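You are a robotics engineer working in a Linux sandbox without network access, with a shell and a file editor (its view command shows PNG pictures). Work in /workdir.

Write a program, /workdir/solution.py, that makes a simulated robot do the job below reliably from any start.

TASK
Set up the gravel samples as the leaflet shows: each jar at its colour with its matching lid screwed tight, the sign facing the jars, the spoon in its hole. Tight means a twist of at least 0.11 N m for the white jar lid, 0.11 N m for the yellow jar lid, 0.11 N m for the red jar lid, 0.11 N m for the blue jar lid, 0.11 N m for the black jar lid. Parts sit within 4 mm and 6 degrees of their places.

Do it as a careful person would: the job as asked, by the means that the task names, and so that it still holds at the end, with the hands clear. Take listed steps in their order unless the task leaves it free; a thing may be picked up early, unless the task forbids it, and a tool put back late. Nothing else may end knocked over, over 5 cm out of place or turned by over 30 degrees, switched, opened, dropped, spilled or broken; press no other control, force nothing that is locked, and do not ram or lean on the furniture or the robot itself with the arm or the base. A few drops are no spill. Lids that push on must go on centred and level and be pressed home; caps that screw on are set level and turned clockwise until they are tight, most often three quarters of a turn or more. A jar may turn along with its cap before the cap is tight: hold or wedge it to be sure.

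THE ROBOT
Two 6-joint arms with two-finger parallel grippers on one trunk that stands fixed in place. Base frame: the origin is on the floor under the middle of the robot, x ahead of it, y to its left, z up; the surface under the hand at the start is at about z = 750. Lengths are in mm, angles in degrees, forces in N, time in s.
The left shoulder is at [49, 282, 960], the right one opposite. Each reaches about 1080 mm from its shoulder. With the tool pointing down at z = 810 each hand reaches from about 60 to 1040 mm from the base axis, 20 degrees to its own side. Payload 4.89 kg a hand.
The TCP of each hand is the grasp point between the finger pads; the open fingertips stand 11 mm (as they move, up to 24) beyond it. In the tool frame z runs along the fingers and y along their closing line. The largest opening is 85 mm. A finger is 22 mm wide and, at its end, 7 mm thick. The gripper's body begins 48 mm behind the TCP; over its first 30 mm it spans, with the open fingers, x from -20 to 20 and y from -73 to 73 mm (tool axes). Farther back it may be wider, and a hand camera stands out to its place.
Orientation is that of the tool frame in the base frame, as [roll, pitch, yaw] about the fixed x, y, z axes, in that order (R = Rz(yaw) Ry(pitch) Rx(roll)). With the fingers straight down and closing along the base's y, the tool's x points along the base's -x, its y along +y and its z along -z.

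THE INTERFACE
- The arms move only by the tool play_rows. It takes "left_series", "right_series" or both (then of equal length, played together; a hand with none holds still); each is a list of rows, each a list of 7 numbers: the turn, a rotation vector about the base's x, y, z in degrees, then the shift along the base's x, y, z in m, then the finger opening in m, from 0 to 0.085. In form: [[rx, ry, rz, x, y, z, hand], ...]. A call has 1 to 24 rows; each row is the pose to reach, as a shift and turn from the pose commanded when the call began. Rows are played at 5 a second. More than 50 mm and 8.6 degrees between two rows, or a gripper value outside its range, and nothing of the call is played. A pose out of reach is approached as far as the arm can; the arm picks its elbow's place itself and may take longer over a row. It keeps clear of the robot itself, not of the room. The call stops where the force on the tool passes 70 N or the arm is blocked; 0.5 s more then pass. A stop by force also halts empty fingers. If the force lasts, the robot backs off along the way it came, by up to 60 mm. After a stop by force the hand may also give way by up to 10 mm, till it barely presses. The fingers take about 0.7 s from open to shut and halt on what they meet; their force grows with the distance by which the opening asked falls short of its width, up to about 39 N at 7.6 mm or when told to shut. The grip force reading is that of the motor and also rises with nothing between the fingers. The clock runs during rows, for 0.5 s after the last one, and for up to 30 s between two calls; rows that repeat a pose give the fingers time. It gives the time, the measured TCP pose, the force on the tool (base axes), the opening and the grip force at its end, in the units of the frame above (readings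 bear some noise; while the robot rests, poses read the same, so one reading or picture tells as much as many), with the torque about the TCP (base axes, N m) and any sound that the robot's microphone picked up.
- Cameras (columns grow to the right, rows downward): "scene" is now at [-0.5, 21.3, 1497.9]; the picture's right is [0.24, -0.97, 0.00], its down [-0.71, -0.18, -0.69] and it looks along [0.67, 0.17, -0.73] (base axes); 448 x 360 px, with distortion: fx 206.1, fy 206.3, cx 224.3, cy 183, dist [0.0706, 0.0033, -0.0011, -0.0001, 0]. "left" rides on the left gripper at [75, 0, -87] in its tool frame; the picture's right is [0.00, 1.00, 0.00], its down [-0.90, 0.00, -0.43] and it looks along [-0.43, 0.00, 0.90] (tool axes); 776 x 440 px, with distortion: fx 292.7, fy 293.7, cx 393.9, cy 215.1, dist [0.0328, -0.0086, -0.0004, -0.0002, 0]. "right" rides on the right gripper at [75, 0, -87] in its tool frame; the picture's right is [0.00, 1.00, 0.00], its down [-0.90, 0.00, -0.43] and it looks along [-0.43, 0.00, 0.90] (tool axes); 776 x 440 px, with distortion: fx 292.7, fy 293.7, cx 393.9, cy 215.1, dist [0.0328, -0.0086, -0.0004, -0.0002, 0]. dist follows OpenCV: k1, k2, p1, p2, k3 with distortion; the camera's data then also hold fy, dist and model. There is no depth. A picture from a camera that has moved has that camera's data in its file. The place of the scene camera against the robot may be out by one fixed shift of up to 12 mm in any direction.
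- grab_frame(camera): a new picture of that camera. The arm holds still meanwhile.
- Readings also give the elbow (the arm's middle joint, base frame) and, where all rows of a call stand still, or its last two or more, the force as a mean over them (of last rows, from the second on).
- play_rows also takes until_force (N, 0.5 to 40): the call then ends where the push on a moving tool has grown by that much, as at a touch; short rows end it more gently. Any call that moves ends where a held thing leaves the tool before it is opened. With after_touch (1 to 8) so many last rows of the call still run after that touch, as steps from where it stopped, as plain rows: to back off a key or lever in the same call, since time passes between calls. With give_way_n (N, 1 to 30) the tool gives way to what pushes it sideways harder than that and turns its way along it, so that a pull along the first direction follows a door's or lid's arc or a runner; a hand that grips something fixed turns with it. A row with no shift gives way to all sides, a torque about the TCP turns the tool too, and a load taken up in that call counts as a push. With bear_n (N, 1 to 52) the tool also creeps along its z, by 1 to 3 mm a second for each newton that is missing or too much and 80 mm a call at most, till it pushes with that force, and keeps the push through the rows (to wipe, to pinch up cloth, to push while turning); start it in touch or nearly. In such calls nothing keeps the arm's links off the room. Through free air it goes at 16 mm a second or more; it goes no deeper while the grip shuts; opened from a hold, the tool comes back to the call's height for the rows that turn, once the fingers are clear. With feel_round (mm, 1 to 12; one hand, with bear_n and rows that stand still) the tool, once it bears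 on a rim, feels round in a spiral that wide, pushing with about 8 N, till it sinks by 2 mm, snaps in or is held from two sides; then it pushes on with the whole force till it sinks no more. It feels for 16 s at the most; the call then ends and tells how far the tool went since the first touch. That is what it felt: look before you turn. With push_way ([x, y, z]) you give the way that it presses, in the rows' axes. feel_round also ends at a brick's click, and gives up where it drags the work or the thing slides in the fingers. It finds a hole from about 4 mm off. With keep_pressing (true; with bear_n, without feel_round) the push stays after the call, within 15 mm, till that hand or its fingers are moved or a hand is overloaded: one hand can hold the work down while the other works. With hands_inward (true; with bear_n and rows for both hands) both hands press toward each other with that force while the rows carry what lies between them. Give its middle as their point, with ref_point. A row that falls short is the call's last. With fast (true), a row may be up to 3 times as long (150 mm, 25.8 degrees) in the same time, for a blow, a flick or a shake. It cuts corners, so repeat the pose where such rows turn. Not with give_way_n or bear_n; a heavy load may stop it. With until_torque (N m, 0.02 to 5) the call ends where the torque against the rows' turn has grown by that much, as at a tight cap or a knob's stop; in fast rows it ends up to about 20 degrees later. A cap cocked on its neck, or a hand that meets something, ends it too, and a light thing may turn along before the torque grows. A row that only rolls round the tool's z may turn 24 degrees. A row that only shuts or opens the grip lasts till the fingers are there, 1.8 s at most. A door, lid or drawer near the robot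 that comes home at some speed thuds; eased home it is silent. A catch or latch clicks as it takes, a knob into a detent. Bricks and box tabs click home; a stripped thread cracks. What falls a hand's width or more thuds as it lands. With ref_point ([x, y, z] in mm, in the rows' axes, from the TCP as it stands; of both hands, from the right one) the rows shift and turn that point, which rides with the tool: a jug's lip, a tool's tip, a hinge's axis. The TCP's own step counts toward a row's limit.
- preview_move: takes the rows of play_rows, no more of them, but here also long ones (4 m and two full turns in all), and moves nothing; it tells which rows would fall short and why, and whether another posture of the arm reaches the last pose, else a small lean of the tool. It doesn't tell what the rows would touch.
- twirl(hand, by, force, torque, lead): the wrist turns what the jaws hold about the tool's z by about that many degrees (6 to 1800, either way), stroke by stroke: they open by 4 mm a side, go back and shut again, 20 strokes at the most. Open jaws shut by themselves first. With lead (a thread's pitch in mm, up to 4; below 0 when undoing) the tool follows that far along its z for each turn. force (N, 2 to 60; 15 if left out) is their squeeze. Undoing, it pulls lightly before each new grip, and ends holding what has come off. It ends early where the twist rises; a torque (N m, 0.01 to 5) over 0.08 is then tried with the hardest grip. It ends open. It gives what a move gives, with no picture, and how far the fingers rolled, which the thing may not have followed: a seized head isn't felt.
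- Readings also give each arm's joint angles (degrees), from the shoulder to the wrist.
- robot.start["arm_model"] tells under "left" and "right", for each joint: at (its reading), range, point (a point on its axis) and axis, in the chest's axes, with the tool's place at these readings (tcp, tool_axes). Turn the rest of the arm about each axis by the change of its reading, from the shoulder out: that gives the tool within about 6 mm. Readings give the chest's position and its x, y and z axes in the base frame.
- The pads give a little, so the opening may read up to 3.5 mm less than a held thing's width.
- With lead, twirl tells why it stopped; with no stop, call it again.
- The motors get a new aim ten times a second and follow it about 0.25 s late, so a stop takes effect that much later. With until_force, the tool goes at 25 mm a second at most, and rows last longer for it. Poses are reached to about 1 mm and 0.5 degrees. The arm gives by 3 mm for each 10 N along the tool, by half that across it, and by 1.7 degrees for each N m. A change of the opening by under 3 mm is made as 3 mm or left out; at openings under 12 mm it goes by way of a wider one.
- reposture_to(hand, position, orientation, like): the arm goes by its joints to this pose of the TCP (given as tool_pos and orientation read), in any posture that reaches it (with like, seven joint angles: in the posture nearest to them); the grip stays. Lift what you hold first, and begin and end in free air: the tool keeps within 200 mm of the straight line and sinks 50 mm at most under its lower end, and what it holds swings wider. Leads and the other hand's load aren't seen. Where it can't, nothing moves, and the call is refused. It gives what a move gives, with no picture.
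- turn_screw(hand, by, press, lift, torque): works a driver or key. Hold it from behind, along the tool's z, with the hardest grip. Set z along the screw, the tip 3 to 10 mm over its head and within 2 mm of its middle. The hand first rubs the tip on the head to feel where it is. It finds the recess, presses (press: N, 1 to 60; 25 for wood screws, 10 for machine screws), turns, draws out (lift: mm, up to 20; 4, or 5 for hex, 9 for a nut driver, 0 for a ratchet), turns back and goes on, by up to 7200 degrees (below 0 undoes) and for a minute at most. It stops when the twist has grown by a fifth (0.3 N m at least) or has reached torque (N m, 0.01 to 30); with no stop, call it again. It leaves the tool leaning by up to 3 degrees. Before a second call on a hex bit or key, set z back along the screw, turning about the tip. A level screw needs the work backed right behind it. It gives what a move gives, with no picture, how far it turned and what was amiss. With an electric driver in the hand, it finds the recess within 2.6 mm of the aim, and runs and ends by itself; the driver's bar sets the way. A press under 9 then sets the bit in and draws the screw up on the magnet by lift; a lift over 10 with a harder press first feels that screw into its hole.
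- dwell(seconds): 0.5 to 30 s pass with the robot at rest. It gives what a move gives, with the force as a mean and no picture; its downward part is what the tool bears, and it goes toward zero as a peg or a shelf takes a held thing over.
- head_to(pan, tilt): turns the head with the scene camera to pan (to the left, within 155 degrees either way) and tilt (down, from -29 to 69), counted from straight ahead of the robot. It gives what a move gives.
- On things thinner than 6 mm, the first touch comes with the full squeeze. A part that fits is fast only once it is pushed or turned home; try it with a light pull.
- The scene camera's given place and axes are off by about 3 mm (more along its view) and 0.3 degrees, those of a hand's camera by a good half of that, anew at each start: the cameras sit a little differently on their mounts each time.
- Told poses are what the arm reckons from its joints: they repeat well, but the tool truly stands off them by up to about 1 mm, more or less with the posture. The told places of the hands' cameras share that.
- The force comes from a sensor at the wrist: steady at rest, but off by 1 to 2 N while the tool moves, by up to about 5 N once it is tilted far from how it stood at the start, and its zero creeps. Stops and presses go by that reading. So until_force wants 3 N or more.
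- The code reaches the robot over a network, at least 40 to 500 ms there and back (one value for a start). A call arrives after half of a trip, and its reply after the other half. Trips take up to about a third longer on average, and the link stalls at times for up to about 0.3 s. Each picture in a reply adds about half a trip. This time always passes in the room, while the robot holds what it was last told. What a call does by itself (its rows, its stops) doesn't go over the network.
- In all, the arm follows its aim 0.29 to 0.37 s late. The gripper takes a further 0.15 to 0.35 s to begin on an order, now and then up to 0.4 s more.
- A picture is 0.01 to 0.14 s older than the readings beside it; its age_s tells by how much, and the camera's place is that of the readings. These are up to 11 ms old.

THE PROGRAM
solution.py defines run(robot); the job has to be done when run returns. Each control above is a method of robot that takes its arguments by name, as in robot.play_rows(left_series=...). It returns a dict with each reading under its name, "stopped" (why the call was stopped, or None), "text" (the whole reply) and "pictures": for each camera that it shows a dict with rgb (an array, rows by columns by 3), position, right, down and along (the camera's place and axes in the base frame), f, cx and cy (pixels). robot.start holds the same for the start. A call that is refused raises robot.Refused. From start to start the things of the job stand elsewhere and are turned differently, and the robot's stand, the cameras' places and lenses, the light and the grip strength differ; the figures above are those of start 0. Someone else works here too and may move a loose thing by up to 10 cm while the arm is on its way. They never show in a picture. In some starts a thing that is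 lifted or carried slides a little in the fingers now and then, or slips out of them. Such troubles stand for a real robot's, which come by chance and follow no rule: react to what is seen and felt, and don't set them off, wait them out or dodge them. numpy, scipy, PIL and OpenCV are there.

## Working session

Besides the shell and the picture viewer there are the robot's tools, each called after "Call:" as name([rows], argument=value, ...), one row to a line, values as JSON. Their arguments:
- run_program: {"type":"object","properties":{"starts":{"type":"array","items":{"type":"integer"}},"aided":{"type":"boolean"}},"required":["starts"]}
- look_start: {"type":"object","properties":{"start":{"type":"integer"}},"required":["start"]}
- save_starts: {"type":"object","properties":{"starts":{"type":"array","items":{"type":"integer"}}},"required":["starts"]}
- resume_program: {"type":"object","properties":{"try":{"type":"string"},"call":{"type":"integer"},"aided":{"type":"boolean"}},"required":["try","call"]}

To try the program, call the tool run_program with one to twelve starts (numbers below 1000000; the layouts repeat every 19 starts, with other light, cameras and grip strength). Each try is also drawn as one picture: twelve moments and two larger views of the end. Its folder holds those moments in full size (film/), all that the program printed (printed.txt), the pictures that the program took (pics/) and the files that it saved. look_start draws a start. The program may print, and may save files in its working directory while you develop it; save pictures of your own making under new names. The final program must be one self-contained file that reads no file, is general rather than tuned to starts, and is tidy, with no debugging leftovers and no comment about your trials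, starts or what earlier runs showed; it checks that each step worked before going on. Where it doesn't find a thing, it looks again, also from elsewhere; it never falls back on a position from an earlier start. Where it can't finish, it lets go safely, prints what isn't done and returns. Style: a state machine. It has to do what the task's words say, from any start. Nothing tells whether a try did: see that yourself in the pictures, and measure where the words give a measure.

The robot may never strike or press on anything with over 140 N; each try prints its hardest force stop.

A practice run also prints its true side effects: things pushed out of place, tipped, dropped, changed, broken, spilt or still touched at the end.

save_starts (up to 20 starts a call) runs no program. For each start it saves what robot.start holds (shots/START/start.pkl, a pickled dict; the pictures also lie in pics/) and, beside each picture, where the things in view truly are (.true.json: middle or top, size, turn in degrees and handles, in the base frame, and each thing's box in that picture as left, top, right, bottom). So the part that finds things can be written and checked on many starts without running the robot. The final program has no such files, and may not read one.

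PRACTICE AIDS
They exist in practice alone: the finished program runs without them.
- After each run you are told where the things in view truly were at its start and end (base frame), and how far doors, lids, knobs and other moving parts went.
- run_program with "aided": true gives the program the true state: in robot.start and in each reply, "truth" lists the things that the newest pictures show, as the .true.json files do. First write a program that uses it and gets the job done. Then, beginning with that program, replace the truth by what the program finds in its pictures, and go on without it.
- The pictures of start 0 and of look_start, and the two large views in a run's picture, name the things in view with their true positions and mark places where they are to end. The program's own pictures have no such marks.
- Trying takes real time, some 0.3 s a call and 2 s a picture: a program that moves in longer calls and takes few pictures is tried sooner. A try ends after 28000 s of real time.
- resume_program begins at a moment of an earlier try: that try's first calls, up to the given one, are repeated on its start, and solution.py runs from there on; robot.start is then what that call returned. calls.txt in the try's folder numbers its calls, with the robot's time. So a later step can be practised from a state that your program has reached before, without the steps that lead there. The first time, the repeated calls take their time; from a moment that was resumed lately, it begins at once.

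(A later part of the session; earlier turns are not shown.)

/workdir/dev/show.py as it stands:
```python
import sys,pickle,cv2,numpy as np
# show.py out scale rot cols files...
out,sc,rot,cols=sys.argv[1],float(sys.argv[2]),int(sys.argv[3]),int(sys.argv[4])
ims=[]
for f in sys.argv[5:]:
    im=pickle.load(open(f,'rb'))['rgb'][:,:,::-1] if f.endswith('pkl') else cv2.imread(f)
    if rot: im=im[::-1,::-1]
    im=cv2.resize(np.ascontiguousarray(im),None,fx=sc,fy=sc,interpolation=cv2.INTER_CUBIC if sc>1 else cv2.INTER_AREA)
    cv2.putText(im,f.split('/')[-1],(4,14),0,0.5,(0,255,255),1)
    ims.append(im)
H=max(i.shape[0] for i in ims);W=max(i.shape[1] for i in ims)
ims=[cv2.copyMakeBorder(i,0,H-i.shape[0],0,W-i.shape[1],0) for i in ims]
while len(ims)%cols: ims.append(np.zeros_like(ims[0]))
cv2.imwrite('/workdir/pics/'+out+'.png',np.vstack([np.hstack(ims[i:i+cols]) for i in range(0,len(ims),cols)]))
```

Call:
run_program(starts=[1,3,4,8,11,12], aided=true)

```text
start 1: the program ran to its end; ended at 66 s after 62 calls; force stops 0; side effects: none; picture: runs/009_start1/film.png
truly, at the start (base frame, mm): wooden sample stand middle [849.0, -47.0, 764.0], turned 94.0 degrees; white gravel jar middle [878.0, 159.0, 789.0], turned -89.0 degrees; yellow gravel jar middle [752.0, 293.0, 789.0], turned -89.0 degrees; red gravel jar middle [815.0, 226.0, 789.0], turned -89.0 degrees; blue gravel jar middle [754.0, 157.0, 789.0], turned -89.0 degrees; black gravel jar middle [876.0, 295.0, 789.0], turned -89.0 degrees; gravel sign middle [888.0, -302.0, 816.0], turned -93.0 degrees; green sample spoon middle [875.0, -404.0, 806.0], turned -93.0 degrees; white jar lid middle [737.0, -313.0, 761.0], turned -93.0 degrees; yellow jar lid middle [733.0,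 -381.0, 761.0], turned -93.0 degrees; red jar lid middle [803.0, -352.0, 761.0], turned -93.0 degrees; blue jar lid middle [808.0, -278.0, 761.0], turned -93.0 degrees; black jar lid middle [741.0, -246.0, 761.0], turned -93.0 degrees; jar tray middle [815.0, 226.0, 756.0], turned -89.0 degrees; lid tray middle [805.0, -318.0, 760.0], turned -93.0 degrees
truly, at the end (base frame, mm): wooden sample stand middle [849.0, -47.0, 764.0], turned 94.0 degrees; white gravel jar middle [878.0, 159.0, 789.0], turned -89.0 degrees; yellow gravel jar middle [752.0, 293.0, 789.0], turned -89.0 degrees; red gravel jar middle [815.0, 226.0, 789.0], turned -89.0 degrees; blue gravel jar middle [754.0, 157.0, 789.0], turned -89.0 degrees; black gravel jar middle [876.0, 295.0, 789.0], turned -89.0 degrees; gravel sign middle [888.0, -302.0, 816.0], turned -93.0 degrees; green sample spoon middle [875.0, -404.0, 806.0], turned -93.0 degrees; white jar lid middle [737.0, -313.0, 761.0], turned -93.0 degrees; yellow jar lid middle [733.0, -381.0, 761.0], turned -93.0 degrees; red jar lid middle [803.0, -352.0, 761.0], turned -93.0 degrees; blue jar lid middle [808.0, -278.0, 761.0], turned -93.0 degrees; black jar lid middle [741.0, -246.0, 761.0], turned -93.0 degrees; tare key middle [994.0, -465.0, 777.0], slid to -0.0 (shut 0.0, open 2.0); on/off key middle [1003.0, -437.0, 777.0], slid to -0.0 (shut 0.0, open 2.0); lid tray middle [805.0, -318.0, 760.0], turned -93.0 degrees
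truly, parts that move: on/off key slides from 0 (shut) to 2 (open) mm: -0 at the start, -0 to -0 on the way, -0 at the end; tare key slides from 0 (shut) to 2 (open) mm: -0 at the start, -0 to -0 on the way, -0 at the end
] F [-0.1, 0.2, -0.4] M [-0.03, -0.02, -0.01] w 85.2 0.0  []
jars t 22.2 [815.5, 220.1, 1025.8] [-179.9, 0.1, 89.8] F [0.1, 0.6, 0.3] M [-0.09, 0.01, -0.01] w 85.2 0.1  []
jar_white t 24.0 [878.4, 158.5, 859.4] [-180.0, 0.0, 90.2] F [-0.3, 0.3, 0.1] M [-0.05, -0.04, 0.0] w 62.4 0.0  []
jar_black t 25.5 [875.9, 295.2, 860.7] [-180.0, 0.1, 90.3] F [0.1, 0.6, -0.1] M [-0.1, 0.02, -0.01] w 62.4 0.1  []
jar_yellow t 27.1 [751.5, 292.2, 859.1] [179.7, 0.1, 89.7] F [0.1, 0.1, 0.4] M [-0.01, 0.02, -0.01] w 62.4 0.1  []
jar_red t 28.6 [815.4, 226.3, 860.8] [-179.8, -0.4, 90.2] F [-0.3, 0.1, 0.1] M [-0.02, -0.02, 0.0] w 62.4 0.1  []
jar_blue t 29.9 [753.9, 156.9, 860.1] [-179.9, 0.0, 89.8] F [-0.2, -0.1, -0.1] M [0.02, -0.02, -0.01] w 62.4 0.1  []
calright0 t 36.0 [856.0, -59.1, 917.8] [179.9, 0.0, 120.1] F [-0.3, -0.7, -0.8] M [0.09, -0.05, 0.0] w 85.2 0.0  []
calright1 t 38.5 [863.5, -47.5, 917.8] [-179.8, -0.1, -179.9] F [0.3, -0.6, -1.5] M [0.09, 0.03, -0.01] w 85.2 0.1  []
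calright2 t 41.1 [855.8, -34.0, 918.9] [-179.9, -0.1, -120.4] F [-0.1, -0.9, -0.7] M [0.14, -0.04, -0.02] w 85.2 0.0  []
calright3 t 43.7 [842.0, -35.2, 917.4] [180.0, 0.0, -59.8] F [0.8, -0.4, -0.6] M [0.05, 0.1, 0.0] w 85.2 0.0  []
calright4 t 46.0 [837.5, -79.7, 914.8] [179.7, 20.3, -110.2] F [0.1, 0.3, -1.0] M [0.02, -0.02, -0.01] w 85.2 0.0  []
lids t 48.8 [787.3, -317.5, 973.3] [-179.9, -0.2, -179.7] F [0.2, -0.4, -0.6] M [0.06, 0.03, 0.0] w 85.2 0.1  []
lid_black t 50.5 [740.9, -245.8, 819.4] [-180.0, 0.2, -159.9] F [0.1, -0.6, -0.1] M [0.09, 0.01, 0.01] w 58.3 0.0  []
lid_blue t 51.9 [808.0, -278.3, 820.4] [179.9, -0.1, -160.1] F [0.1, -0.2, -0.5] M [0.01, 0.02, 0.01] w 58.1 0.1  []
lid_red t 53.2 [803.3, -352.2, 820.0] [179.9, 0.0, -160.1] F [0.3, -0.1, -0.8] M [0.02, 0.04, -0.01] w 58.3 0.0  []
lid_yellow t 54.6 [732.6, -380.7, 820.1] [179.9, 0.0, -160.1] F [0.5, 0.3, -0.8] M [-0.04, 0.05, -0.01] w 58.3 0.1  []
lid_white t 56.0 [737.7, -313.0, 820.0] [-179.6, -0.3, -160.1] F [-0.2, -0.7, -0.5] M [0.1, -0.04, -0.01] w 58.3 0.1  []
sign0 t 59.2 [832.6, -331.6, 923.8] [179.9, 40.1, -179.9] F [-1.1, 1.1, 0.7] M [-0.1, -0.07, -0.12] w 85.2 0.1  []
spoon0 t 60.6 [846.3, -404.3, 898.5] [179.9, 40.1, -179.8] F [-1.0, 1.2, 1.2] M [-0.11, 0.0, -0.11] w 85.2 0.0  []
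sign1 t 64.6 [887.9, -301.4, 925.2] [-179.7, 25.0, -90.0] F [-0.2, 0.0, -1.6] M [0.09, -0.05, -0.01] w 50.4 0.1  []
spoon1 t 66.2 [875.8, -419.2, 914.5] [-180.0, 25.2, -90.2] F [0.3, 0.7, -1.9] M [0.04, 0.01, -0.01] w 50.4 0.1  []

start 3: the program ran to its end; ended at 74 s after 62 calls; force stops 0; side effects: none; picture: runs/009_start3/film.png
truly, at the start (base frame, mm): wooden sample stand middle [895.0, -13.0, 764.0], turned 111.0 degrees; white gravel jar middle [882.0, 202.0, 789.0], turned -90.0 degrees; yellow gravel jar middle [758.0, 338.0, 789.0], turned -90.0 degrees; red gravel jar middle [820.0, 270.0, 789.0], turned -90.0 degrees; blue gravel jar middle [758.0, 202.0, 789.0], turned -90.0 degrees; black gravel jar middle [882.0, 338.0, 789.0], turned -90.0 degrees; gravel sign middle [889.0, -260.0, 816.0], turned -93.0 degrees; green sample spoon middle [877.0, -362.0, 806.0], turned -93.0 degrees; white jar lid middle [738.0, -273.0, 761.0], turned -93.0 degrees; yellow jar lid middle [735.0, -340.0, 761.0], turned -93.0 degrees; red jar lid middle [805.0, -311.0, 761.0], turned -93.0 degrees; blue jar lid middle [808.0, -236.0, 761.0], turned -93.0 degrees; black jar lid middle [742.0, -205.0, 761.0], turned -93.0 degrees; jar tray middle [820.0, 270.0, 756.0], turned -90.0 degrees; lid tray middle [806.0, -276.0, 760.0], turned -93.0 degrees
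truly, at the end (base frame, mm): wooden sample stand middle [895.0, -13.0, 764.0], turned 111.0 degrees; white gravel jar middle [882.0, 202.0, 789.0], turned -90.0 degrees; yellow gravel jar middle [758.0, 338.0, 789.0], turned -90.0 degrees; red gravel jar middle [820.0, 270.0, 789.0], turned -90.0 degrees; blue gravel jar middle [758.0, 202.0, 789.0], turned -90.0 degrees; black gravel jar middle [882.0, 338.0, 789.0], turned -90.0 degrees; gravel sign middle [889.0, -260.0, 816.0], turned -93.0 degrees; green sample spoon middle [877.0, -362.0, 806.0], turned -93.0 degrees; white jar lid middle [738.0, -273.0, 761.0], turned -93.0 degrees; yellow jar lid middle [735.0, -340.0, 761.0], turned -93.0 degrees; red jar lid middle [805.0, -311.0, 761.0], turned -93.0 degrees; blue jar lid middle [808.0, -236.0, 761.0], turned -93.0 degrees; black jar lid middle [742.0, -205.0, 761.0], turned -93.0 degrees; tare key middle [994.0, -415.0, 777.0], slid to -0.0 (shut 0.0, open 2.0); on/off key middle [1003.0, -387.0, 777.0], slid to -0.0 (shut 0.0, open 2.0); lid tray middle [806.0, -276.0, 760.0], turned -93.0 degrees
truly, parts that move: on/off key slides from 0 (shut) to 2 (open) mm: -0 at the start, -0 to -0 on the way, -0 at the end; tare key slides from 0 (shut) to 2 (open) mm: -0 at the start, -0 to -0 on the way, -0 at the end
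 1053.8] [180.0, 0.1, 90.2] F [0.0, -0.3, -0.7] M [0.05, 0.0, -0.01] w 85.3 0.1  []
jars t 24.1 [820.0, 264.0, 1025.3] [-179.9, 0.1, 90.2] F [-0.1, 0.0, -0.1] M [-0.01, -0.03, 0.01] w 85.3 0.1  []
jar_white t 26.0 [881.9, 201.0, 860.4] [180.0, -0.4, 89.7] F [-0.3, 0.1, 0.0] M [-0.02, -0.05, 0.02] w 62.4 0.1  []
jar_black t 27.7 [882.1, 339.0, 860.6] [179.9, 0.1, 90.1] F [-0.2, -0.8, -0.1] M [0.11, -0.04, 0.0] w 62.4 0.1  []
jar_yellow t 29.4 [757.1, 337.7, 859.5] [179.9, 0.1, 90.1] F [0.2, -0.3, -0.2] M [0.07, 0.02, 0.0] w 62.4 0.0  []
jar_red t 31.0 [820.8, 269.5, 859.8] [-179.8, 0.0, 89.6] F [-0.3, 0.1, -0.3] M [-0.03, -0.04, 0.0] w 62.4 0.1  []
jar_blue t 32.5 [758.2, 202.5, 860.2] [-179.9, 0.0, 90.2] F [-0.3, 0.0, -0.9] M [0.0, -0.04, 0.0] w 62.4 0.0  []
calright0 t 39.2 [869.4, -40.6, 917.5] [-179.7, -0.1, 120.1] F [1.0, -0.7, 0.3] M [0.09, 0.14, 0.0] w 85.3 0.1  []
calright1 t 41.9 [868.1, -32.8, 919.1] [179.7, -0.1, 179.9] F [1.1, 0.4, 0.0] M [-0.08, 0.16, -0.01] w 85.3 0.1  []
calright2 t 44.6 [860.5, -21.6, 917.3] [179.9, 0.1, -120.2] F [1.3, 0.2, -0.1] M [-0.01, 0.16, -0.02] w 85.3 0.0  []
calright3 t 47.3 [857.6, -16.2, 918.2] [-179.8, 0.0, -59.8] F [0.6, 0.3, 0.4] M [-0.05, 0.1, -0.01] w 85.3 0.1  []
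calright4 t 49.8 [883.1, -45.7, 913.8] [179.8, 20.2, -110.0] F [1.5, -0.6, 1.0] M [0.0, 0.23, 0.06] w 85.3 0.2  []
lids t 52.8 [788.2, -275.8, 973.5] [-179.7, -0.1, 179.9] F [1.1, 0.9, -0.2] M [-0.12, 0.17, -0.02] w 85.3 0.1  []
lid_black t 54.7 [742.4, -205.3, 819.8] [179.9, -0.2, -159.8] F [1.3, -0.7, 0.9] M [0.07, 0.17, -0.01] w 58.1 0.1  []
lid_blue t 56.2 [808.2, -235.6, 820.2] [180.0, 0.1, -160.3] F [0.6, 0.7, -0.4] M [-0.11, 0.1, -0.01] w 58.3 0.1  []
lid_red t 58.7 [805.0, -310.3, 820.3] [-179.9, 0.1, -159.7] F [1.0, 0.7, 0.3] M [-0.1, 0.15, -0.01] w 58.3 0.1  []
lid_yellow t 60.2 [735.2, -339.9, 820.5] [179.9, -0.1, -160.2] F [0.9, 0.0, 0.3] M [-0.01, 0.12, -0.01] w 58.3 0.1  []
lid_white t 62.7 [737.9, -274.2, 819.3] [179.9, -0.2, -160.2] F [0.8, 0.1, 0.9] M [-0.03, 0.1, -0.01] w 58.3 0.0  []
sign0 t 66.2 [833.7, -289.9, 924.6] [179.6, 40.1, 179.6] F [2.0, -1.3, -0.6] M [0.14, 0.12, 0.14] w 85.3 0.0  []
spoon0 t 67.8 [847.9, -361.8, 897.8] [-179.9, 39.9, -179.8] F [2.2, -1.3, -0.2] M [0.15, 0.2, 0.15] w 85.3 0.1  []
sign1 t 72.1 [889.4, -260.1, 925.4] [-179.8, 25.1, -89.8] F [0.9, -2.0, 1.0] M [0.15, 0.13, 0.02] w 50.5 0.0  []
spoon1 t 73.8 [876.6, -377.0, 915.4] [179.8, 24.8, -90.2] F [1.1, -1.5, 0.9] M [0.09, 0.18, 0.03] w 50.5 0.0  []

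start 4: the program ran to its end; ended at 74 s after 62 calls; force stops 0; side effects: none; picture: runs/009_start4/film.png
truly, at the start (base frame, mm): wooden sample stand middle [887.0, 109.0, 764.0], turned 120.0 degrees; white gravel jar middle [969.0, 341.0, 789.0], turned -95.0 degrees; yellow gravel jar middle [857.0, 487.0, 789.0], turned -95.0 degrees; red gravel jar middle [913.0, 414.0, 789.0], turned -95.0 degrees; blue gravel jar middle [845.0, 352.0, 789.0], turned -95.0 degrees; black gravel jar middle [981.0, 476.0, 789.0], turned -95.0 degrees; gravel sign middle [946.0, -135.0, 816.0], turned -89.0 degrees; green sample spoon middle [941.0, -238.0, 806.0], turned -89.0 degrees; white jar lid middle [797.0, -157.0, 761.0], turned -89.0 degrees; yellow jar lid middle [798.0, -225.0, 761.0], turned -89.0 degrees; red jar lid middle [866.0, -191.0, 761.0], turned -89.0 degrees; blue jar lid middle [865.0, -116.0, 761.0], turned -89.0 degrees; black jar lid middle [796.0, -89.0, 761.0], turned -89.0 degrees; lid tray middle [865.0, -156.0, 760.0], turned -89.0 degrees; jar tray middle [913.0, 414.0, 756.0], turned -95.0 degrees
truly, at the end (base frame, mm): wooden sample stand middle [887.0, 109.0, 764.0], turned 120.0 degrees; white gravel jar middle [969.0, 341.0, 789.0], turned -95.0 degrees; yellow gravel jar middle [857.0, 487.0, 789.0], turned -95.0 degrees; red gravel jar middle [913.0, 414.0, 789.0], turned -95.0 degrees; blue gravel jar middle [845.0, 352.0, 789.0], turned -95.0 degrees; black gravel jar middle [981.0, 476.0, 789.0], turned -95.0 degrees; gravel sign middle [946.0, -135.0, 816.0], turned -89.0 degrees; green sample spoon middle [941.0, -238.0, 806.0], turned -89.0 degrees; white jar lid middle [797.0, -157.0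, 761.0], turned -89.0 degrees; yellow jar lid middle [798.0, -225.0, 761.0], turned -89.0 degrees; red jar lid middle [866.0, -191.0, 761.0], turned -89.0 degrees; blue jar lid middle [865.0, -116.0, 761.0], turned -89.0 degrees; black jar lid middle [796.0, -89.0, 761.0], turned -89.0 degrees; tare key middle [1044.0, -265.0, 777.0], slid to -0.0 (shut 0.0, open 2.0); on/off key middle [1053.0, -237.0, 777.0], slid to -0.0 (shut 0.0, open 2.0); lid tray middle [865.0, -156.0, 760.0], turned -89.0 degrees
truly, parts that move: right near flap turns from 90 (shut) to 0 (open) degrees: 0.1 at the start, 0.1 to 0.1 on the way, 0.1 at the end; on/off key slides from 0 (shut) to 2 (open) mm: -0 at the start, -0 to -0 on the way, -0 at the end; tare key slides from 0 (shut) to 2 (open) mm: -0 at the start, -0 to -0 on the way, -0 at the end
] [179.9, 0.0, 90.0] F [0.3, 0.3, 0.0] M [-0.04, 0.07, 0.0] w 85.2 0.0  []
jars t 22.9 [912.8, 407.6, 1025.1] [179.9, 0.0, 90.0] F [0.0, -0.2, 0.4] M [0.02, 0.02, 0.01] w 85.2 0.0  []
jar_white t 25.7 [969.8, 341.6, 860.6] [-179.8, 15.0, 160.3] F [-0.5, 0.2, 1.4] M [0.0, 0.0, 0.01] w 62.4 0.1  []
jar_black t 27.5 [980.4, 475.6, 859.7] [-179.8, 15.1, 159.7] F [-0.6, 0.2, 1.1] M [0.0, -0.04, 0.0] w 62.4 0.1  []
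jar_yellow t 30.4 [857.6, 487.5, 860.2] [179.9, 0.0, 89.9] F [0.3, -0.6, -0.3] M [0.08, 0.05, 0.0] w 62.4 0.1  []
jar_red t 31.8 [913.1, 413.1, 859.4] [180.0, 0.0, 90.0] F [0.0, 0.3, 0.2] M [-0.04, 0.02, 0.01] w 62.4 0.1  []
jar_blue t 33.3 [844.3, 352.4, 860.5] [179.8, 0.0, 90.0] F [0.8, 0.2, 0.5] M [-0.04, 0.12, 0.0] w 62.4 0.1  []
calright0 t 40.0 [820.3, 51.5, 917.8] [-180.0, -0.1, 119.9] F [-0.1, 0.0, 0.0] M [-0.01, -0.04, 0.0] w 85.2 0.0  []
calright1 t 42.6 [818.5, 56.9, 917.9] [179.9, 0.2, -180.0] F [0.0, -0.3, -0.1] M [0.01, 0.0, -0.01] w 85.2 0.1  []
calright2 t 45.3 [810.2, 66.8, 918.3] [-179.8, 0.0, -119.9] F [0.2, -0.1, 0.0] M [0.0, 0.03, -0.01] w 85.2 0.0  []
calright3 t 47.9 [806.3, 72.9, 917.9] [179.9, -0.1, -60.1] F [-0.2, 0.0, -0.3] M [-0.01, -0.05, -0.01] w 85.2 0.1  []
calright4 t 50.4 [875.5, 76.4, 914.3] [-180.0, 20.1, -109.7] F [-0.4, 0.2, -1.0] M [-0.01, -0.06, -0.02] w 85.2 0.1  []
lids t 53.3 [847.5, -155.7, 972.8] [179.9, 0.0, 179.8] F [-0.1, -0.2, -0.2] M [0.03, -0.03, 0.0] w 85.2 0.1  []
lid_black t 55.2 [796.2, -89.2, 820.9] [-179.8, 0.2, -159.9] F [0.0, 0.0, 0.4] M [-0.02, -0.01, 0.01] w 58.5 0.1  []
lid_blue t 56.6 [864.8, -116.4, 818.6] [-179.8, -0.3, -159.9] F [-0.2, -0.1, 0.0] M [-0.01, -0.06, -0.02] w 58.0 0.2  []
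lid_red t 58.0 [866.2, -190.9, 820.8] [179.7, -0.1, -160.3] F [-0.3, 0.6, 0.2] M [-0.11, -0.05, 0.0] w 58.5 0.1  []
lid_yellow t 60.3 [798.1, -224.2, 819.9] [-179.8, 0.1, -159.8] F [-0.1, -0.1, 0.1] M [0.01, -0.04, -0.02] w 58.5 0.1  []
lid_white t 61.8 [796.5, -156.0, 820.7] [179.9, 0.0, -159.8] F [0.0, -0.2, 0.0] M [0.01, -0.02, 0.01] w 58.5 0.1  []
sign0 t 65.9 [889.6, -165.6, 923.4] [180.0, 40.2, 180.0] F [-2.2, -1.2, -0.6] M [0.1, -0.31, 0.11] w 85.2 0.0  []
spoon0 t 67.4 [912.6, -238.5, 898.6] [179.6, 39.7, 179.7] F [-1.8, -0.2, -0.9] M [-0.02, -0.3, 0.01] w 85.2 0.1  []
sign1 t 71.7 [940.6, -137.2, 924.8] [-179.9, 25.1, -89.8] F [-0.2, 0.9, -0.7] M [-0.09, -0.03, -0.02] w 50.0 0.0  []
spoon1 t 73.5 [940.5, -253.1, 915.0] [-179.9, 25.1, -89.9] F [-0.3, 1.0, -0.6] M [-0.11, -0.03, 0.0] w 50.3 0.0  []

start 8: the program ran to its end; ended at 100 s after 62 calls; force stops 0; side effects: none; picture: runs/009_start8/film.png
truly, at the start (base frame, mm): wooden sample stand middle [788.0, 151.0, 764.0], turned -68.0 degrees; white gravel jar middle [832.0, 350.0, 789.0], turned -88.0 degrees; yellow gravel jar middle [704.0, 483.0, 789.0], turned -88.0 degrees; red gravel jar middle [768.0, 417.0, 789.0], turned -88.0 degrees; blue gravel jar middle [708.0, 347.0, 789.0], turned -88.0 degrees; black gravel jar middle [828.0, 486.0, 789.0], turned -88.0 degrees; gravel sign middle [844.0, -103.0, 816.0], turned -92.0 degrees; green sample spoon middle [834.0, -205.0, 806.0], turned -92.0 degrees; white jar lid middle [694.0, -117.0, 761.0], turned -92.0 degrees; yellow jar lid middle [691.0, -185.0, 761.0], turned -92.0 degrees; red jar lid middle [760.0, -155.0, 761.0], turned -92.0 degrees; blue jar lid middle [763.0, -80.0, 761.0], turned -92.0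 degrees; black jar lid middle [696.0, -49.0, 761.0], turned -92.0 degrees; lid tray middle [762.0, -120.0, 760.0], turned -92.0 degrees; tare key middle [944.0, -265.0, 777.0], slid to -0.0 (shut 0.0, open 2.0); on/off key middle [953.0, -237.0, 777.0], slid to -0.0 (shut 0.0, open 2.0)
truly, at the end (base frame, mm): wooden sample stand middle [788.0, 151.0, 764.0], turned -68.0 degrees; white gravel jar middle [832.0, 350.0, 789.0], turned -88.0 degrees; yellow gravel jar middle [704.0, 483.0, 789.0], turned -88.0 degrees; red gravel jar middle [768.0, 417.0, 789.0], turned -88.0 degrees; blue gravel jar middle [708.0, 347.0, 789.0], turned -88.0 degrees; black gravel jar middle [828.0, 486.0, 789.0], turned -88.0 degrees; gravel sign middle [844.0, -103.0, 816.0], turned -92.0 degrees; green sample spoon middle [834.0, -205.0, 806.0], turned -92.0 degrees; white jar lid middle [694.0, -117.0, 761.0], turned -92.0 degrees; yellow jar lid middle [691.0, -185.0, 761.0], turned -92.0 degrees; red jar lid middle [760.0, -155.0, 761.0], turned -92.0 degrees; blue jar lid middle [763.0, -80.0, 761.0], turned -92.0 degrees; black jar lid middle [696.0, -49.0, 761.0], turned -92.0 degrees; tare key middle [944.0, -265.0, 777.0], slid to -0.0 (shut 0.0, open 2.0); on/off key middle [953.0, -237.0, 777.0], slid to -0.0 (shut 0.0, open 2.0); lid tray middle [762.0, -120.0, 760.0], turned -92.0 degrees
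truly, parts that move: tare key slides from 0 (shut) to 2 (open) mm: -0 at the start, -0 to -0 on the way, -0 at the end; on/off key slides from 0 (shut) to 2 (open) mm: -0 at the start, -0 to -0 on the way, -0 at the end
90.1] F [-0.1, 0.4, -0.3] M [-0.05, -0.02, -0.02] w 85.2 0.1  []
jars t 31.4 [768.4, 411.4, 1025.6] [180.0, -0.1, 90.1] F [-0.4, -0.2, 0.3] M [0.04, -0.05, -0.01] w 85.2 0.0  []
jar_white t 34.5 [831.5, 349.1, 860.3] [-180.0, -0.2, 89.8] F [0.0, 0.0, 0.6] M [0.0, 0.0, 0.0] w 62.4 0.0  []
jar_black t 37.3 [827.9, 486.4, 860.1] [180.0, 0.2, 90.1] F [-0.2, 0.5, 0.0] M [-0.05, -0.03, 0.0] w 62.4 0.1  []
jar_yellow t 39.8 [704.2, 483.1, 859.7] [179.9, 0.2, 90.1] F [0.0, 0.1, 0.0] M [0.01, 0.0, 0.0] w 62.4 0.0  []
jar_red t 42.2 [768.2, 416.4, 859.9] [-179.9, -0.3, 89.6] F [-0.8, -0.1, 0.3] M [0.02, -0.11, 0.01] w 62.4 0.1  []
jar_blue t 44.6 [708.2, 347.7, 860.3] [179.9, 0.2, 90.0] F [0.0, 0.3, 0.1] M [-0.03, 0.01, -0.01] w 62.4 0.1  []
calright0 t 52.8 [773.1, 122.1, 918.3] [-179.9, -0.2, 119.9] F [-0.1, -0.3, -0.1] M [0.04, -0.02, 0.0] w 85.2 0.1  []
calright1 t 56.4 [768.2, 125.3, 918.0] [179.7, 0.5, 179.9] F [0.2, -0.3, 0.2] M [0.05, 0.02, 0.01] w 85.2 0.0  []
calright2 t 60.0 [761.1, 135.9, 917.8] [-179.6, -0.1, -120.0] F [-0.2, -0.3, -0.5] M [0.05, -0.04, 0.01] w 85.2 0.1  []
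calright3 t 63.6 [756.0, 142.8, 918.1] [179.8, -0.2, -59.7] F [-0.3, 0.2, -0.1] M [-0.02, -0.04, -0.01] w 85.2 0.0  []
calright4 t 67.0 [776.5, 118.5, 914.3] [179.7, 20.0, -110.4] F [-0.6, 0.3, 0.5] M [-0.07, -0.07, -0.01] w 85.2 0.1  []
lids t 70.9 [744.3, -119.6, 973.5] [-179.6, 0.3, -179.9] F [-0.5, 0.4, -0.1] M [-0.06, -0.05, 0.01] w 85.2 0.2  []
lid_black t 73.7 [696.0, -49.0, 819.9] [179.8, -0.4, -160.0] F [-0.1, 0.2, 0.1] M [0.0, -0.02, 0.02] w 58.3 0.0  []
lid_blue t 76.1 [763.0, -80.4, 819.5] [179.9, 0.0, -160.1] F [-0.6, 0.1, -0.2] M [-0.01, -0.08, 0.01] w 58.3 0.0  []
lid_red t 78.5 [760.3, -155.0, 820.8] [179.9, 0.1, -160.1] F [-0.6, 0.1, -0.1] M [-0.01, -0.07, 0.01] w 58.3 0.0  []
lid_yellow t 80.9 [690.5, -184.9, 819.6] [-179.6, 0.0, -159.6] F [-0.3, 0.2, -0.2] M [-0.01, -0.04, 0.0] w 58.3 0.0  []
lid_white t 83.5 [693.5, -116.4, 819.8] [179.9, 0.1, -160.1] F [-0.3, 0.0, 0.4] M [0.0, -0.05, -0.02] w 58.3 0.0  []
sign0 t 88.3 [788.0, -132.9, 923.3] [-180.0, 40.2, -179.9] F [-1.2, -0.1, -0.4] M [0.03, -0.17, 0.0] w 85.2 0.1  []
spoon0 t 90.8 [805.0, -205.1, 898.4] [-179.8, 39.6, -179.8] F [-1.5, -0.2, -1.0] M [0.04, -0.23, 0.01] w 85.2 0.1  []
sign1 t 96.5 [844.2, -102.5, 925.1] [179.5, 25.2, -90.3] F [-1.0, 0.3, 0.4] M [-0.08, -0.13, -0.02] w 50.4 0.1  []
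spoon1 t 99.2 [834.2, -220.6, 914.9] [-179.7, 24.9, -90.1] F [-1.3, 0.7, 0.5] M [-0.11, -0.15, -0.04] w 50.4 0.0  []

start 11: the program ran to its end; ended at 94 s after 62 calls; force stops 0; side effects: none; picture: runs/009_start11/film.png
truly, at the start (base frame, mm): wooden sample stand middle [849.0, 40.0, 764.0], turned -2.0 degrees; white gravel jar middle [902.0, 233.0, 789.0], turned -83.0 degrees; yellow gravel jar middle [763.0, 353.0, 789.0], turned -83.0 degrees; red gravel jar middle [832.0, 293.0, 789.0], turned -83.0 degrees; blue gravel jar middle [779.0, 218.0, 789.0], turned -83.0 degrees; black gravel jar middle [886.0, 368.0, 789.0], turned -83.0 degrees; gravel sign middle [889.0, -158.0, 816.0], turned -91.0 degrees; green sample spoon middle [880.0, -260.0, 806.0], turned -91.0 degrees; white jar lid middle [739.0, -175.0, 761.0], turned -91.0 degrees; yellow jar lid middle [738.0, -243.0, 761.0], turned -91.0 degrees; red jar lid middle [806.0, -211.0, 761.0], turned -91.0 degrees; blue jar lid middle [808.0, -136.0, 761.0], turned -91.0 degrees; black jar lid middle [740.0, -107.0, 761.0], turned -91.0 degrees; lid tray middle [807.0, -176.0, 760.0], turned -91.0 degrees; jar tray middle [832.0, 293.0, 756.0], turned -83.0 degrees
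truly, at the end (base frame, mm): wooden sample stand middle [849.0, 40.0, 764.0], turned -2.0 degrees; white gravel jar middle [902.0, 233.0, 789.0], turned -83.0 degrees; yellow gravel jar middle [763.0, 353.0, 789.0], turned -83.0 degrees; red gravel jar middle [832.0, 293.0, 789.0], turned -83.0 degrees; blue gravel jar middle [779.0, 218.0, 789.0], turned -83.0 degrees; black gravel jar middle [886.0, 368.0, 789.0], turned -83.0 degrees; gravel sign middle [889.0, -158.0, 816.0], turned -91.0 degrees; green sample spoon middle [880.0, -260.0, 806.0], turned -91.0 degrees; white jar lid middle [739.0, -175.0, 761.0], turned -91.0 degrees; yellow jar lid middle [738.0, -243.0, 761.0], turned -91.0 degrees; red jar lid middle [806.0, -211.0, 761.0], turned -91.0 degrees; blue jar lid middle [808.0, -136.0, 761.0], turned -91.0 degrees; black jar lid middle [740.0, -107.0, 761.0], turned -91.0 degrees; on/off key middle [1003.0, -337.0, 777.0], slid to -0.0 (shut 0.0, open 2.0); lid tray middle [807.0, -176.0, 760.0], turned -91.0 degrees; digital scale middle [1071.0, -335.0, 769.0], turned -109.0 degrees
truly, parts that move: tare key slides from 0 (shut) to 2 (open) mm: -0 at the start, -0 to -0 on the way, -0 at the end; on/off key slides from 0 (shut) to 2 (open) mm: -0 at the start, -0 to -0 on the way, -0 at the end
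1, 89.9] F [-0.4, 0.0, 0.0] M [0.01, -0.04, -0.01] w 85.1 0.1  []
jars t 28.4 [832.7, 287.6, 1025.8] [-179.8, 0.1, 90.0] F [-0.2, -0.1, -0.2] M [0.01, -0.04, -0.01] w 85.1 0.0  []
jar_white t 31.0 [901.4, 232.6, 859.2] [-179.9, -0.1, 90.0] F [-0.3, -0.3, 0.1] M [0.03, -0.04, 0.01] w 62.3 0.0  []
jar_black t 34.2 [886.5, 367.0, 861.1] [-179.9, -0.1, 90.0] F [-0.2, -0.5, -0.3] M [0.07, -0.03, -0.01] w 62.3 0.0  []
jar_yellow t 37.5 [763.0, 353.4, 859.7] [179.7, -0.1, 90.0] F [-0.2, -0.2, -0.2] M [0.02, -0.02, 0.01] w 62.3 0.0  []
jar_red t 40.4 [831.8, 294.5, 860.6] [-180.0, 0.0, 90.0] F [-0.1, 0.1, -0.2] M [-0.02, -0.01, -0.02] w 62.3 0.0  []
jar_blue t 42.5 [779.2, 217.8, 859.8] [-180.0, -0.1, 90.0] F [-0.1, 0.2, 0.1] M [-0.03, 0.0, -0.01] w 62.3 0.0  []
calright0 t 50.8 [840.6, 18.9, 918.3] [-179.9, -0.3, 120.0] F [0.1, 0.5, -0.4] M [-0.09, 0.0, -0.01] w 85.1 0.1  []
calright1 t 54.1 [836.8, 25.1, 918.3] [179.8, 0.0, 179.9] F [0.5, 0.6, -0.9] M [-0.1, 0.07, 0.0] w 85.1 0.1  []
calright2 t 57.4 [830.6, 37.1, 917.7] [-179.8, 0.1, -119.8] F [0.5, 0.2, -0.7] M [-0.05, 0.07, -0.01] w 85.1 0.0  []
calright3 t 60.8 [826.6, 43.3, 917.4] [-179.9, 0.1, -60.2] F [0.9, -0.2, -0.6] M [0.0, 0.12, -0.01] w 85.1 0.1  []
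calright4 t 64.0 [837.2, 6.9, 915.1] [179.6, 20.1, -109.9] F [-0.1, 0.8, -0.5] M [-0.11, 0.0, -0.01] w 85.1 0.1  []
lids t 67.5 [789.2, -176.1, 973.5] [-179.9, 0.0, 180.0] F [0.3, 0.5, -0.2] M [-0.08, 0.02, 0.0] w 85.1 0.1  []
lid_black t 70.0 [739.9, -106.4, 819.8] [-179.7, -0.4, -159.8] F [-0.3, 0.2, 0.4] M [-0.04, -0.05, 0.0] w 58.3 0.1  []
lid_blue t 72.2 [808.3, -136.3, 819.4] [179.9, 0.2, -160.4] F [-0.2, 1.0, -0.8] M [-0.15, -0.04, -0.01] w 58.0 0.1  []
lid_red t 74.4 [805.8, -211.8, 820.8] [179.9, 0.3, -159.8] F [0.5, 0.2, -1.1] M [-0.04, 0.07, 0.01] w 58.3 0.0  []
lid_yellow t 76.5 [737.7, -242.2, 819.5] [179.8, -0.2, -159.8] F [0.5, 0.3, -0.8] M [-0.06, 0.06, 0.0] w 58.3 0.1  []
lid_white t 78.7 [739.5, -175.0, 820.3] [-179.6, -0.4, -160.3] F [-0.4, 0.9, -0.6] M [-0.13, -0.08, 0.0] w 58.3 0.0  []
sign0 t 83.1 [832.7, -187.6, 924.5] [-179.9, 40.0, -179.6] F [0.3, 0.7, 0.4] M [-0.09, 0.08, -0.05] w 85.1 0.1  []
spoon0 t 85.2 [851.8, -260.4, 898.4] [-179.9, 40.1, 179.9] F [0.5, 0.5, 0.4] M [-0.08, 0.12, -0.05] w 85.1 0.1  []
sign1 t 90.3 [888.4, -157.0, 925.3] [179.7, 25.0, -90.0] F [0.3, 1.0, 0.0] M [-0.14, 0.03, 0.01] w 50.4 0.0  []
spoon1 t 92.9 [879.4, -276.1, 914.5] [-179.8, 25.1, -89.9] F [0.5, 1.7, -0.6] M [-0.18, 0.08, 0.02] w 50.4 0.1  []

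start 12: the program ran to its end; ended at 74 s after 62 calls; force stops 0; side effects: none; picture: runs/009_start12/film.png
truly, at the start (base frame, mm): wooden sample stand middle [799.0, 6.0, 764.0], turned -25.0 degrees; white gravel jar middle [836.0, 167.0, 789.0], turned -88.0 degrees; yellow gravel jar middle [707.0, 299.0, 789.0], turned -88.0 degrees; red gravel jar middle [771.0, 233.0, 789.0], turned -88.0 degrees; blue gravel jar middle [712.0, 163.0, 789.0], turned -88.0 degrees; black gravel jar middle [831.0, 303.0, 789.0], turned -88.0 degrees; gravel sign middle [831.0, -262.0, 816.0], turned -88.0 degrees; green sample spoon middle [829.0, -364.0, 806.0], turned -88.0 degrees; white jar lid middle [682.0, -288.0, 761.0], turned -88.0 degrees; yellow jar lid middle [685.0, -356.0, 761.0], turned -88.0 degrees; red jar lid middle [752.0, -320.0, 761.0], turned -88.0 degrees; blue jar lid middle [749.0, -246.0, 761.0], turned -88.0 degrees; black jar lid middle [679.0, -220.0, 761.0], turned -88.0 degrees; lid tray middle [750.0, -286.0, 760.0], turned -88.0 degrees; jar tray middle [771.0, 233.0, 756.0], turned -88.0 degrees
truly, at the end (base frame, mm): wooden sample stand middle [799.0, 6.0, 764.0], turned -25.0 degrees; white gravel jar middle [836.0, 167.0, 789.0], turned -88.0 degrees; yellow gravel jar middle [707.0, 299.0, 789.0], turned -88.0 degrees; red gravel jar middle [771.0, 233.0, 789.0], turned -88.0 degrees; blue gravel jar middle [712.0, 163.0, 789.0], turned -88.0 degrees; black gravel jar middle [831.0, 303.0, 789.0], turned -88.0 degrees; gravel sign middle [831.0, -262.0, 816.0], turned -88.0 degrees; green sample spoon middle [829.0, -364.0, 806.0], turned -88.0 degrees; white jar lid middle [682.0, -288.0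, 761.0], turned -88.0 degrees; yellow jar lid middle [685.0, -356.0, 761.0], turned -88.0 degrees; red jar lid middle [752.0, -320.0, 761.0], turned -88.0 degrees; blue jar lid middle [749.0, -246.0, 761.0], turned -88.0 degrees; black jar lid middle [679.0, -220.0, 761.0], turned -88.0 degrees; tare key middle [944.0, -415.0, 777.0], slid to -0.0 (shut 0.0, open 2.0); on/off key middle [953.0, -387.0, 777.0], slid to -0.0 (shut 0.0, open 2.0); lid tray middle [750.0, -286.0, 760.0], turned -88.0 degrees
truly, parts that move: on/off key slides from 0 (shut) to 2 (open) mm: -0 at the start, -0 to -0 on the way, -0 at the end; tare key slides from 0 (shut) to 2 (open) mm: -0 at the start, -0 to -0 on the way, -0 at the end
 21.8 [689.4, -17.9, 1053.9] [179.6, 0.2, 89.7] F [-0.1, 0.6, 0.2] M [-0.07, -0.03, 0.0] w 85.1 0.0  []
jars t 24.2 [771.6, 226.9, 1026.0] [180.0, -0.1, 90.2] F [-0.3, -0.1, -0.2] M [0.01, -0.07, 0.0] w 85.1 0.1  []
jar_white t 26.2 [835.5, 165.9, 859.6] [-179.9, -0.2, 90.2] F [-0.4, 0.5, 0.4] M [-0.07, -0.06, 0.0] w 62.4 0.0  []
jar_black t 28.1 [831.0, 304.0, 860.7] [-180.0, 0.3, 89.8] F [-0.4, -0.3, 0.2] M [0.03, -0.08, 0.0] w 62.4 0.1  []
jar_yellow t 29.9 [707.0, 298.9, 859.7] [-179.9, -0.3, 89.8] F [-0.2, 0.4, -0.2] M [-0.05, -0.04, -0.01] w 62.4 0.1  []
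jar_red t 31.6 [770.6, 232.3, 859.7] [-179.8, 0.1, 90.2] F [-0.8, 0.3, 0.1] M [-0.05, -0.12, 0.01] w 62.4 0.1  []
jar_blue t 33.2 [712.7, 163.7, 860.6] [180.0, 0.1, 89.8] F [0.0, 0.4, -0.1] M [-0.04, 0.0, 0.0] w 62.4 0.1  []
calright0 t 39.6 [806.3, -6.2, 917.7] [-179.8, -0.3, 120.0] F [0.0, 0.0, 1.0] M [-0.01, -0.01, 0.0] w 85.1 0.2  []
calright1 t 42.4 [812.2, 5.4, 918.0] [179.9, 0.2, -180.0] F [0.1, -0.2, 0.4] M [0.02, 0.01, 0.01] w 85.1 0.0  []
calright2 t 45.2 [806.8, 19.0, 918.0] [180.0, -0.1, -119.9] F [0.5, 0.0, 0.9] M [-0.01, 0.06, 0.01] w 85.1 0.0  []
calright3 t 48.0 [791.5, 18.0, 917.9] [179.9, 0.0, -60.1] F [1.3, 0.6, 0.7] M [-0.07, 0.18, 0.0] w 85.1 0.0  []
calright4 t 50.6 [787.5, -26.6, 914.7] [179.9, 20.3, -109.9] F [0.9, -0.3, 0.3] M [0.02, 0.15, 0.0] w 85.1 0.0  []
lids t 53.6 [732.9, -286.1, 973.1] [-179.9, -0.4, -180.0] F [0.5, 0.0, 0.0] M [0.0, 0.09, 0.0] w 85.1 0.0  []
lid_black t 55.6 [678.6, -219.9, 819.7] [180.0, 0.1, -160.0] F [0.2, -0.9, 0.8] M [0.13, 0.03, 0.02] w 58.4 0.0  []
lid_blue t 57.2 [748.5, -246.2, 821.0] [180.0, 0.1, -160.0] F [0.1, 0.3, 0.8] M [-0.05, 0.0, 0.0] w 58.4 0.1  []
lid_red t 58.8 [752.8, -320.1, 819.6] [180.0, 0.1, -160.0] F [0.1, 0.4, 0.6] M [-0.07, 0.03, 0.0] w 58.4 0.1  []
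lid_yellow t 60.4 [684.4, -355.6, 820.2] [180.0, 0.1, -160.0] F [0.4, 0.0, 0.4] M [0.01, 0.07, 0.01] w 58.4 0.2  []
lid_white t 62.0 [682.1, -287.7, 820.0] [180.0, 0.1, -160.0] F [0.1, -0.8, 0.5] M [0.12, 0.0, 0.0] w 58.4 0.0  []
sign0 t 65.7 [775.4, -291.8, 924.3] [179.8, 40.0, 179.6] F [-0.9, -0.4, 1.4] M [0.04, 0.02, -0.05] w 85.1 0.0  []
spoon0 t 67.3 [800.2, -364.9, 898.1] [179.9, 39.9, -179.8] F [-2.1, 0.4, 2.3] M [-0.03, -0.03, -0.11] w 85.1 0.0  []
sign1 t 71.8 [831.3, -261.5, 925.1] [-179.8, 24.9, -89.8] F [1.3, -0.4, 0.5] M [0.0, 0.19, 0.03] w 50.5 0.0  []
spoon1 t 73.6 [828.4, -379.0, 915.1] [-179.8, 25.0, -89.9] F [0.7, 0.5, 1.1] M [-0.15, 0.13, 0.0] w 50.5 0.0  []
```

```bash
ls /workdir/runs
```

```text
002_start1
003_start0
004_start0
005_start0
006_start0
007_start0
008_start0
009_start1
009_start11
009_start12
009_start3
009_start4
009_start8
```

```bash
cd /workdir; python3 dev/show.py a 0.55 1 4 runs/009_start{1,4,8,11,12}/{surveyL,gap,jar_black,spoon1}.pkl
```

```text
(no output)
```

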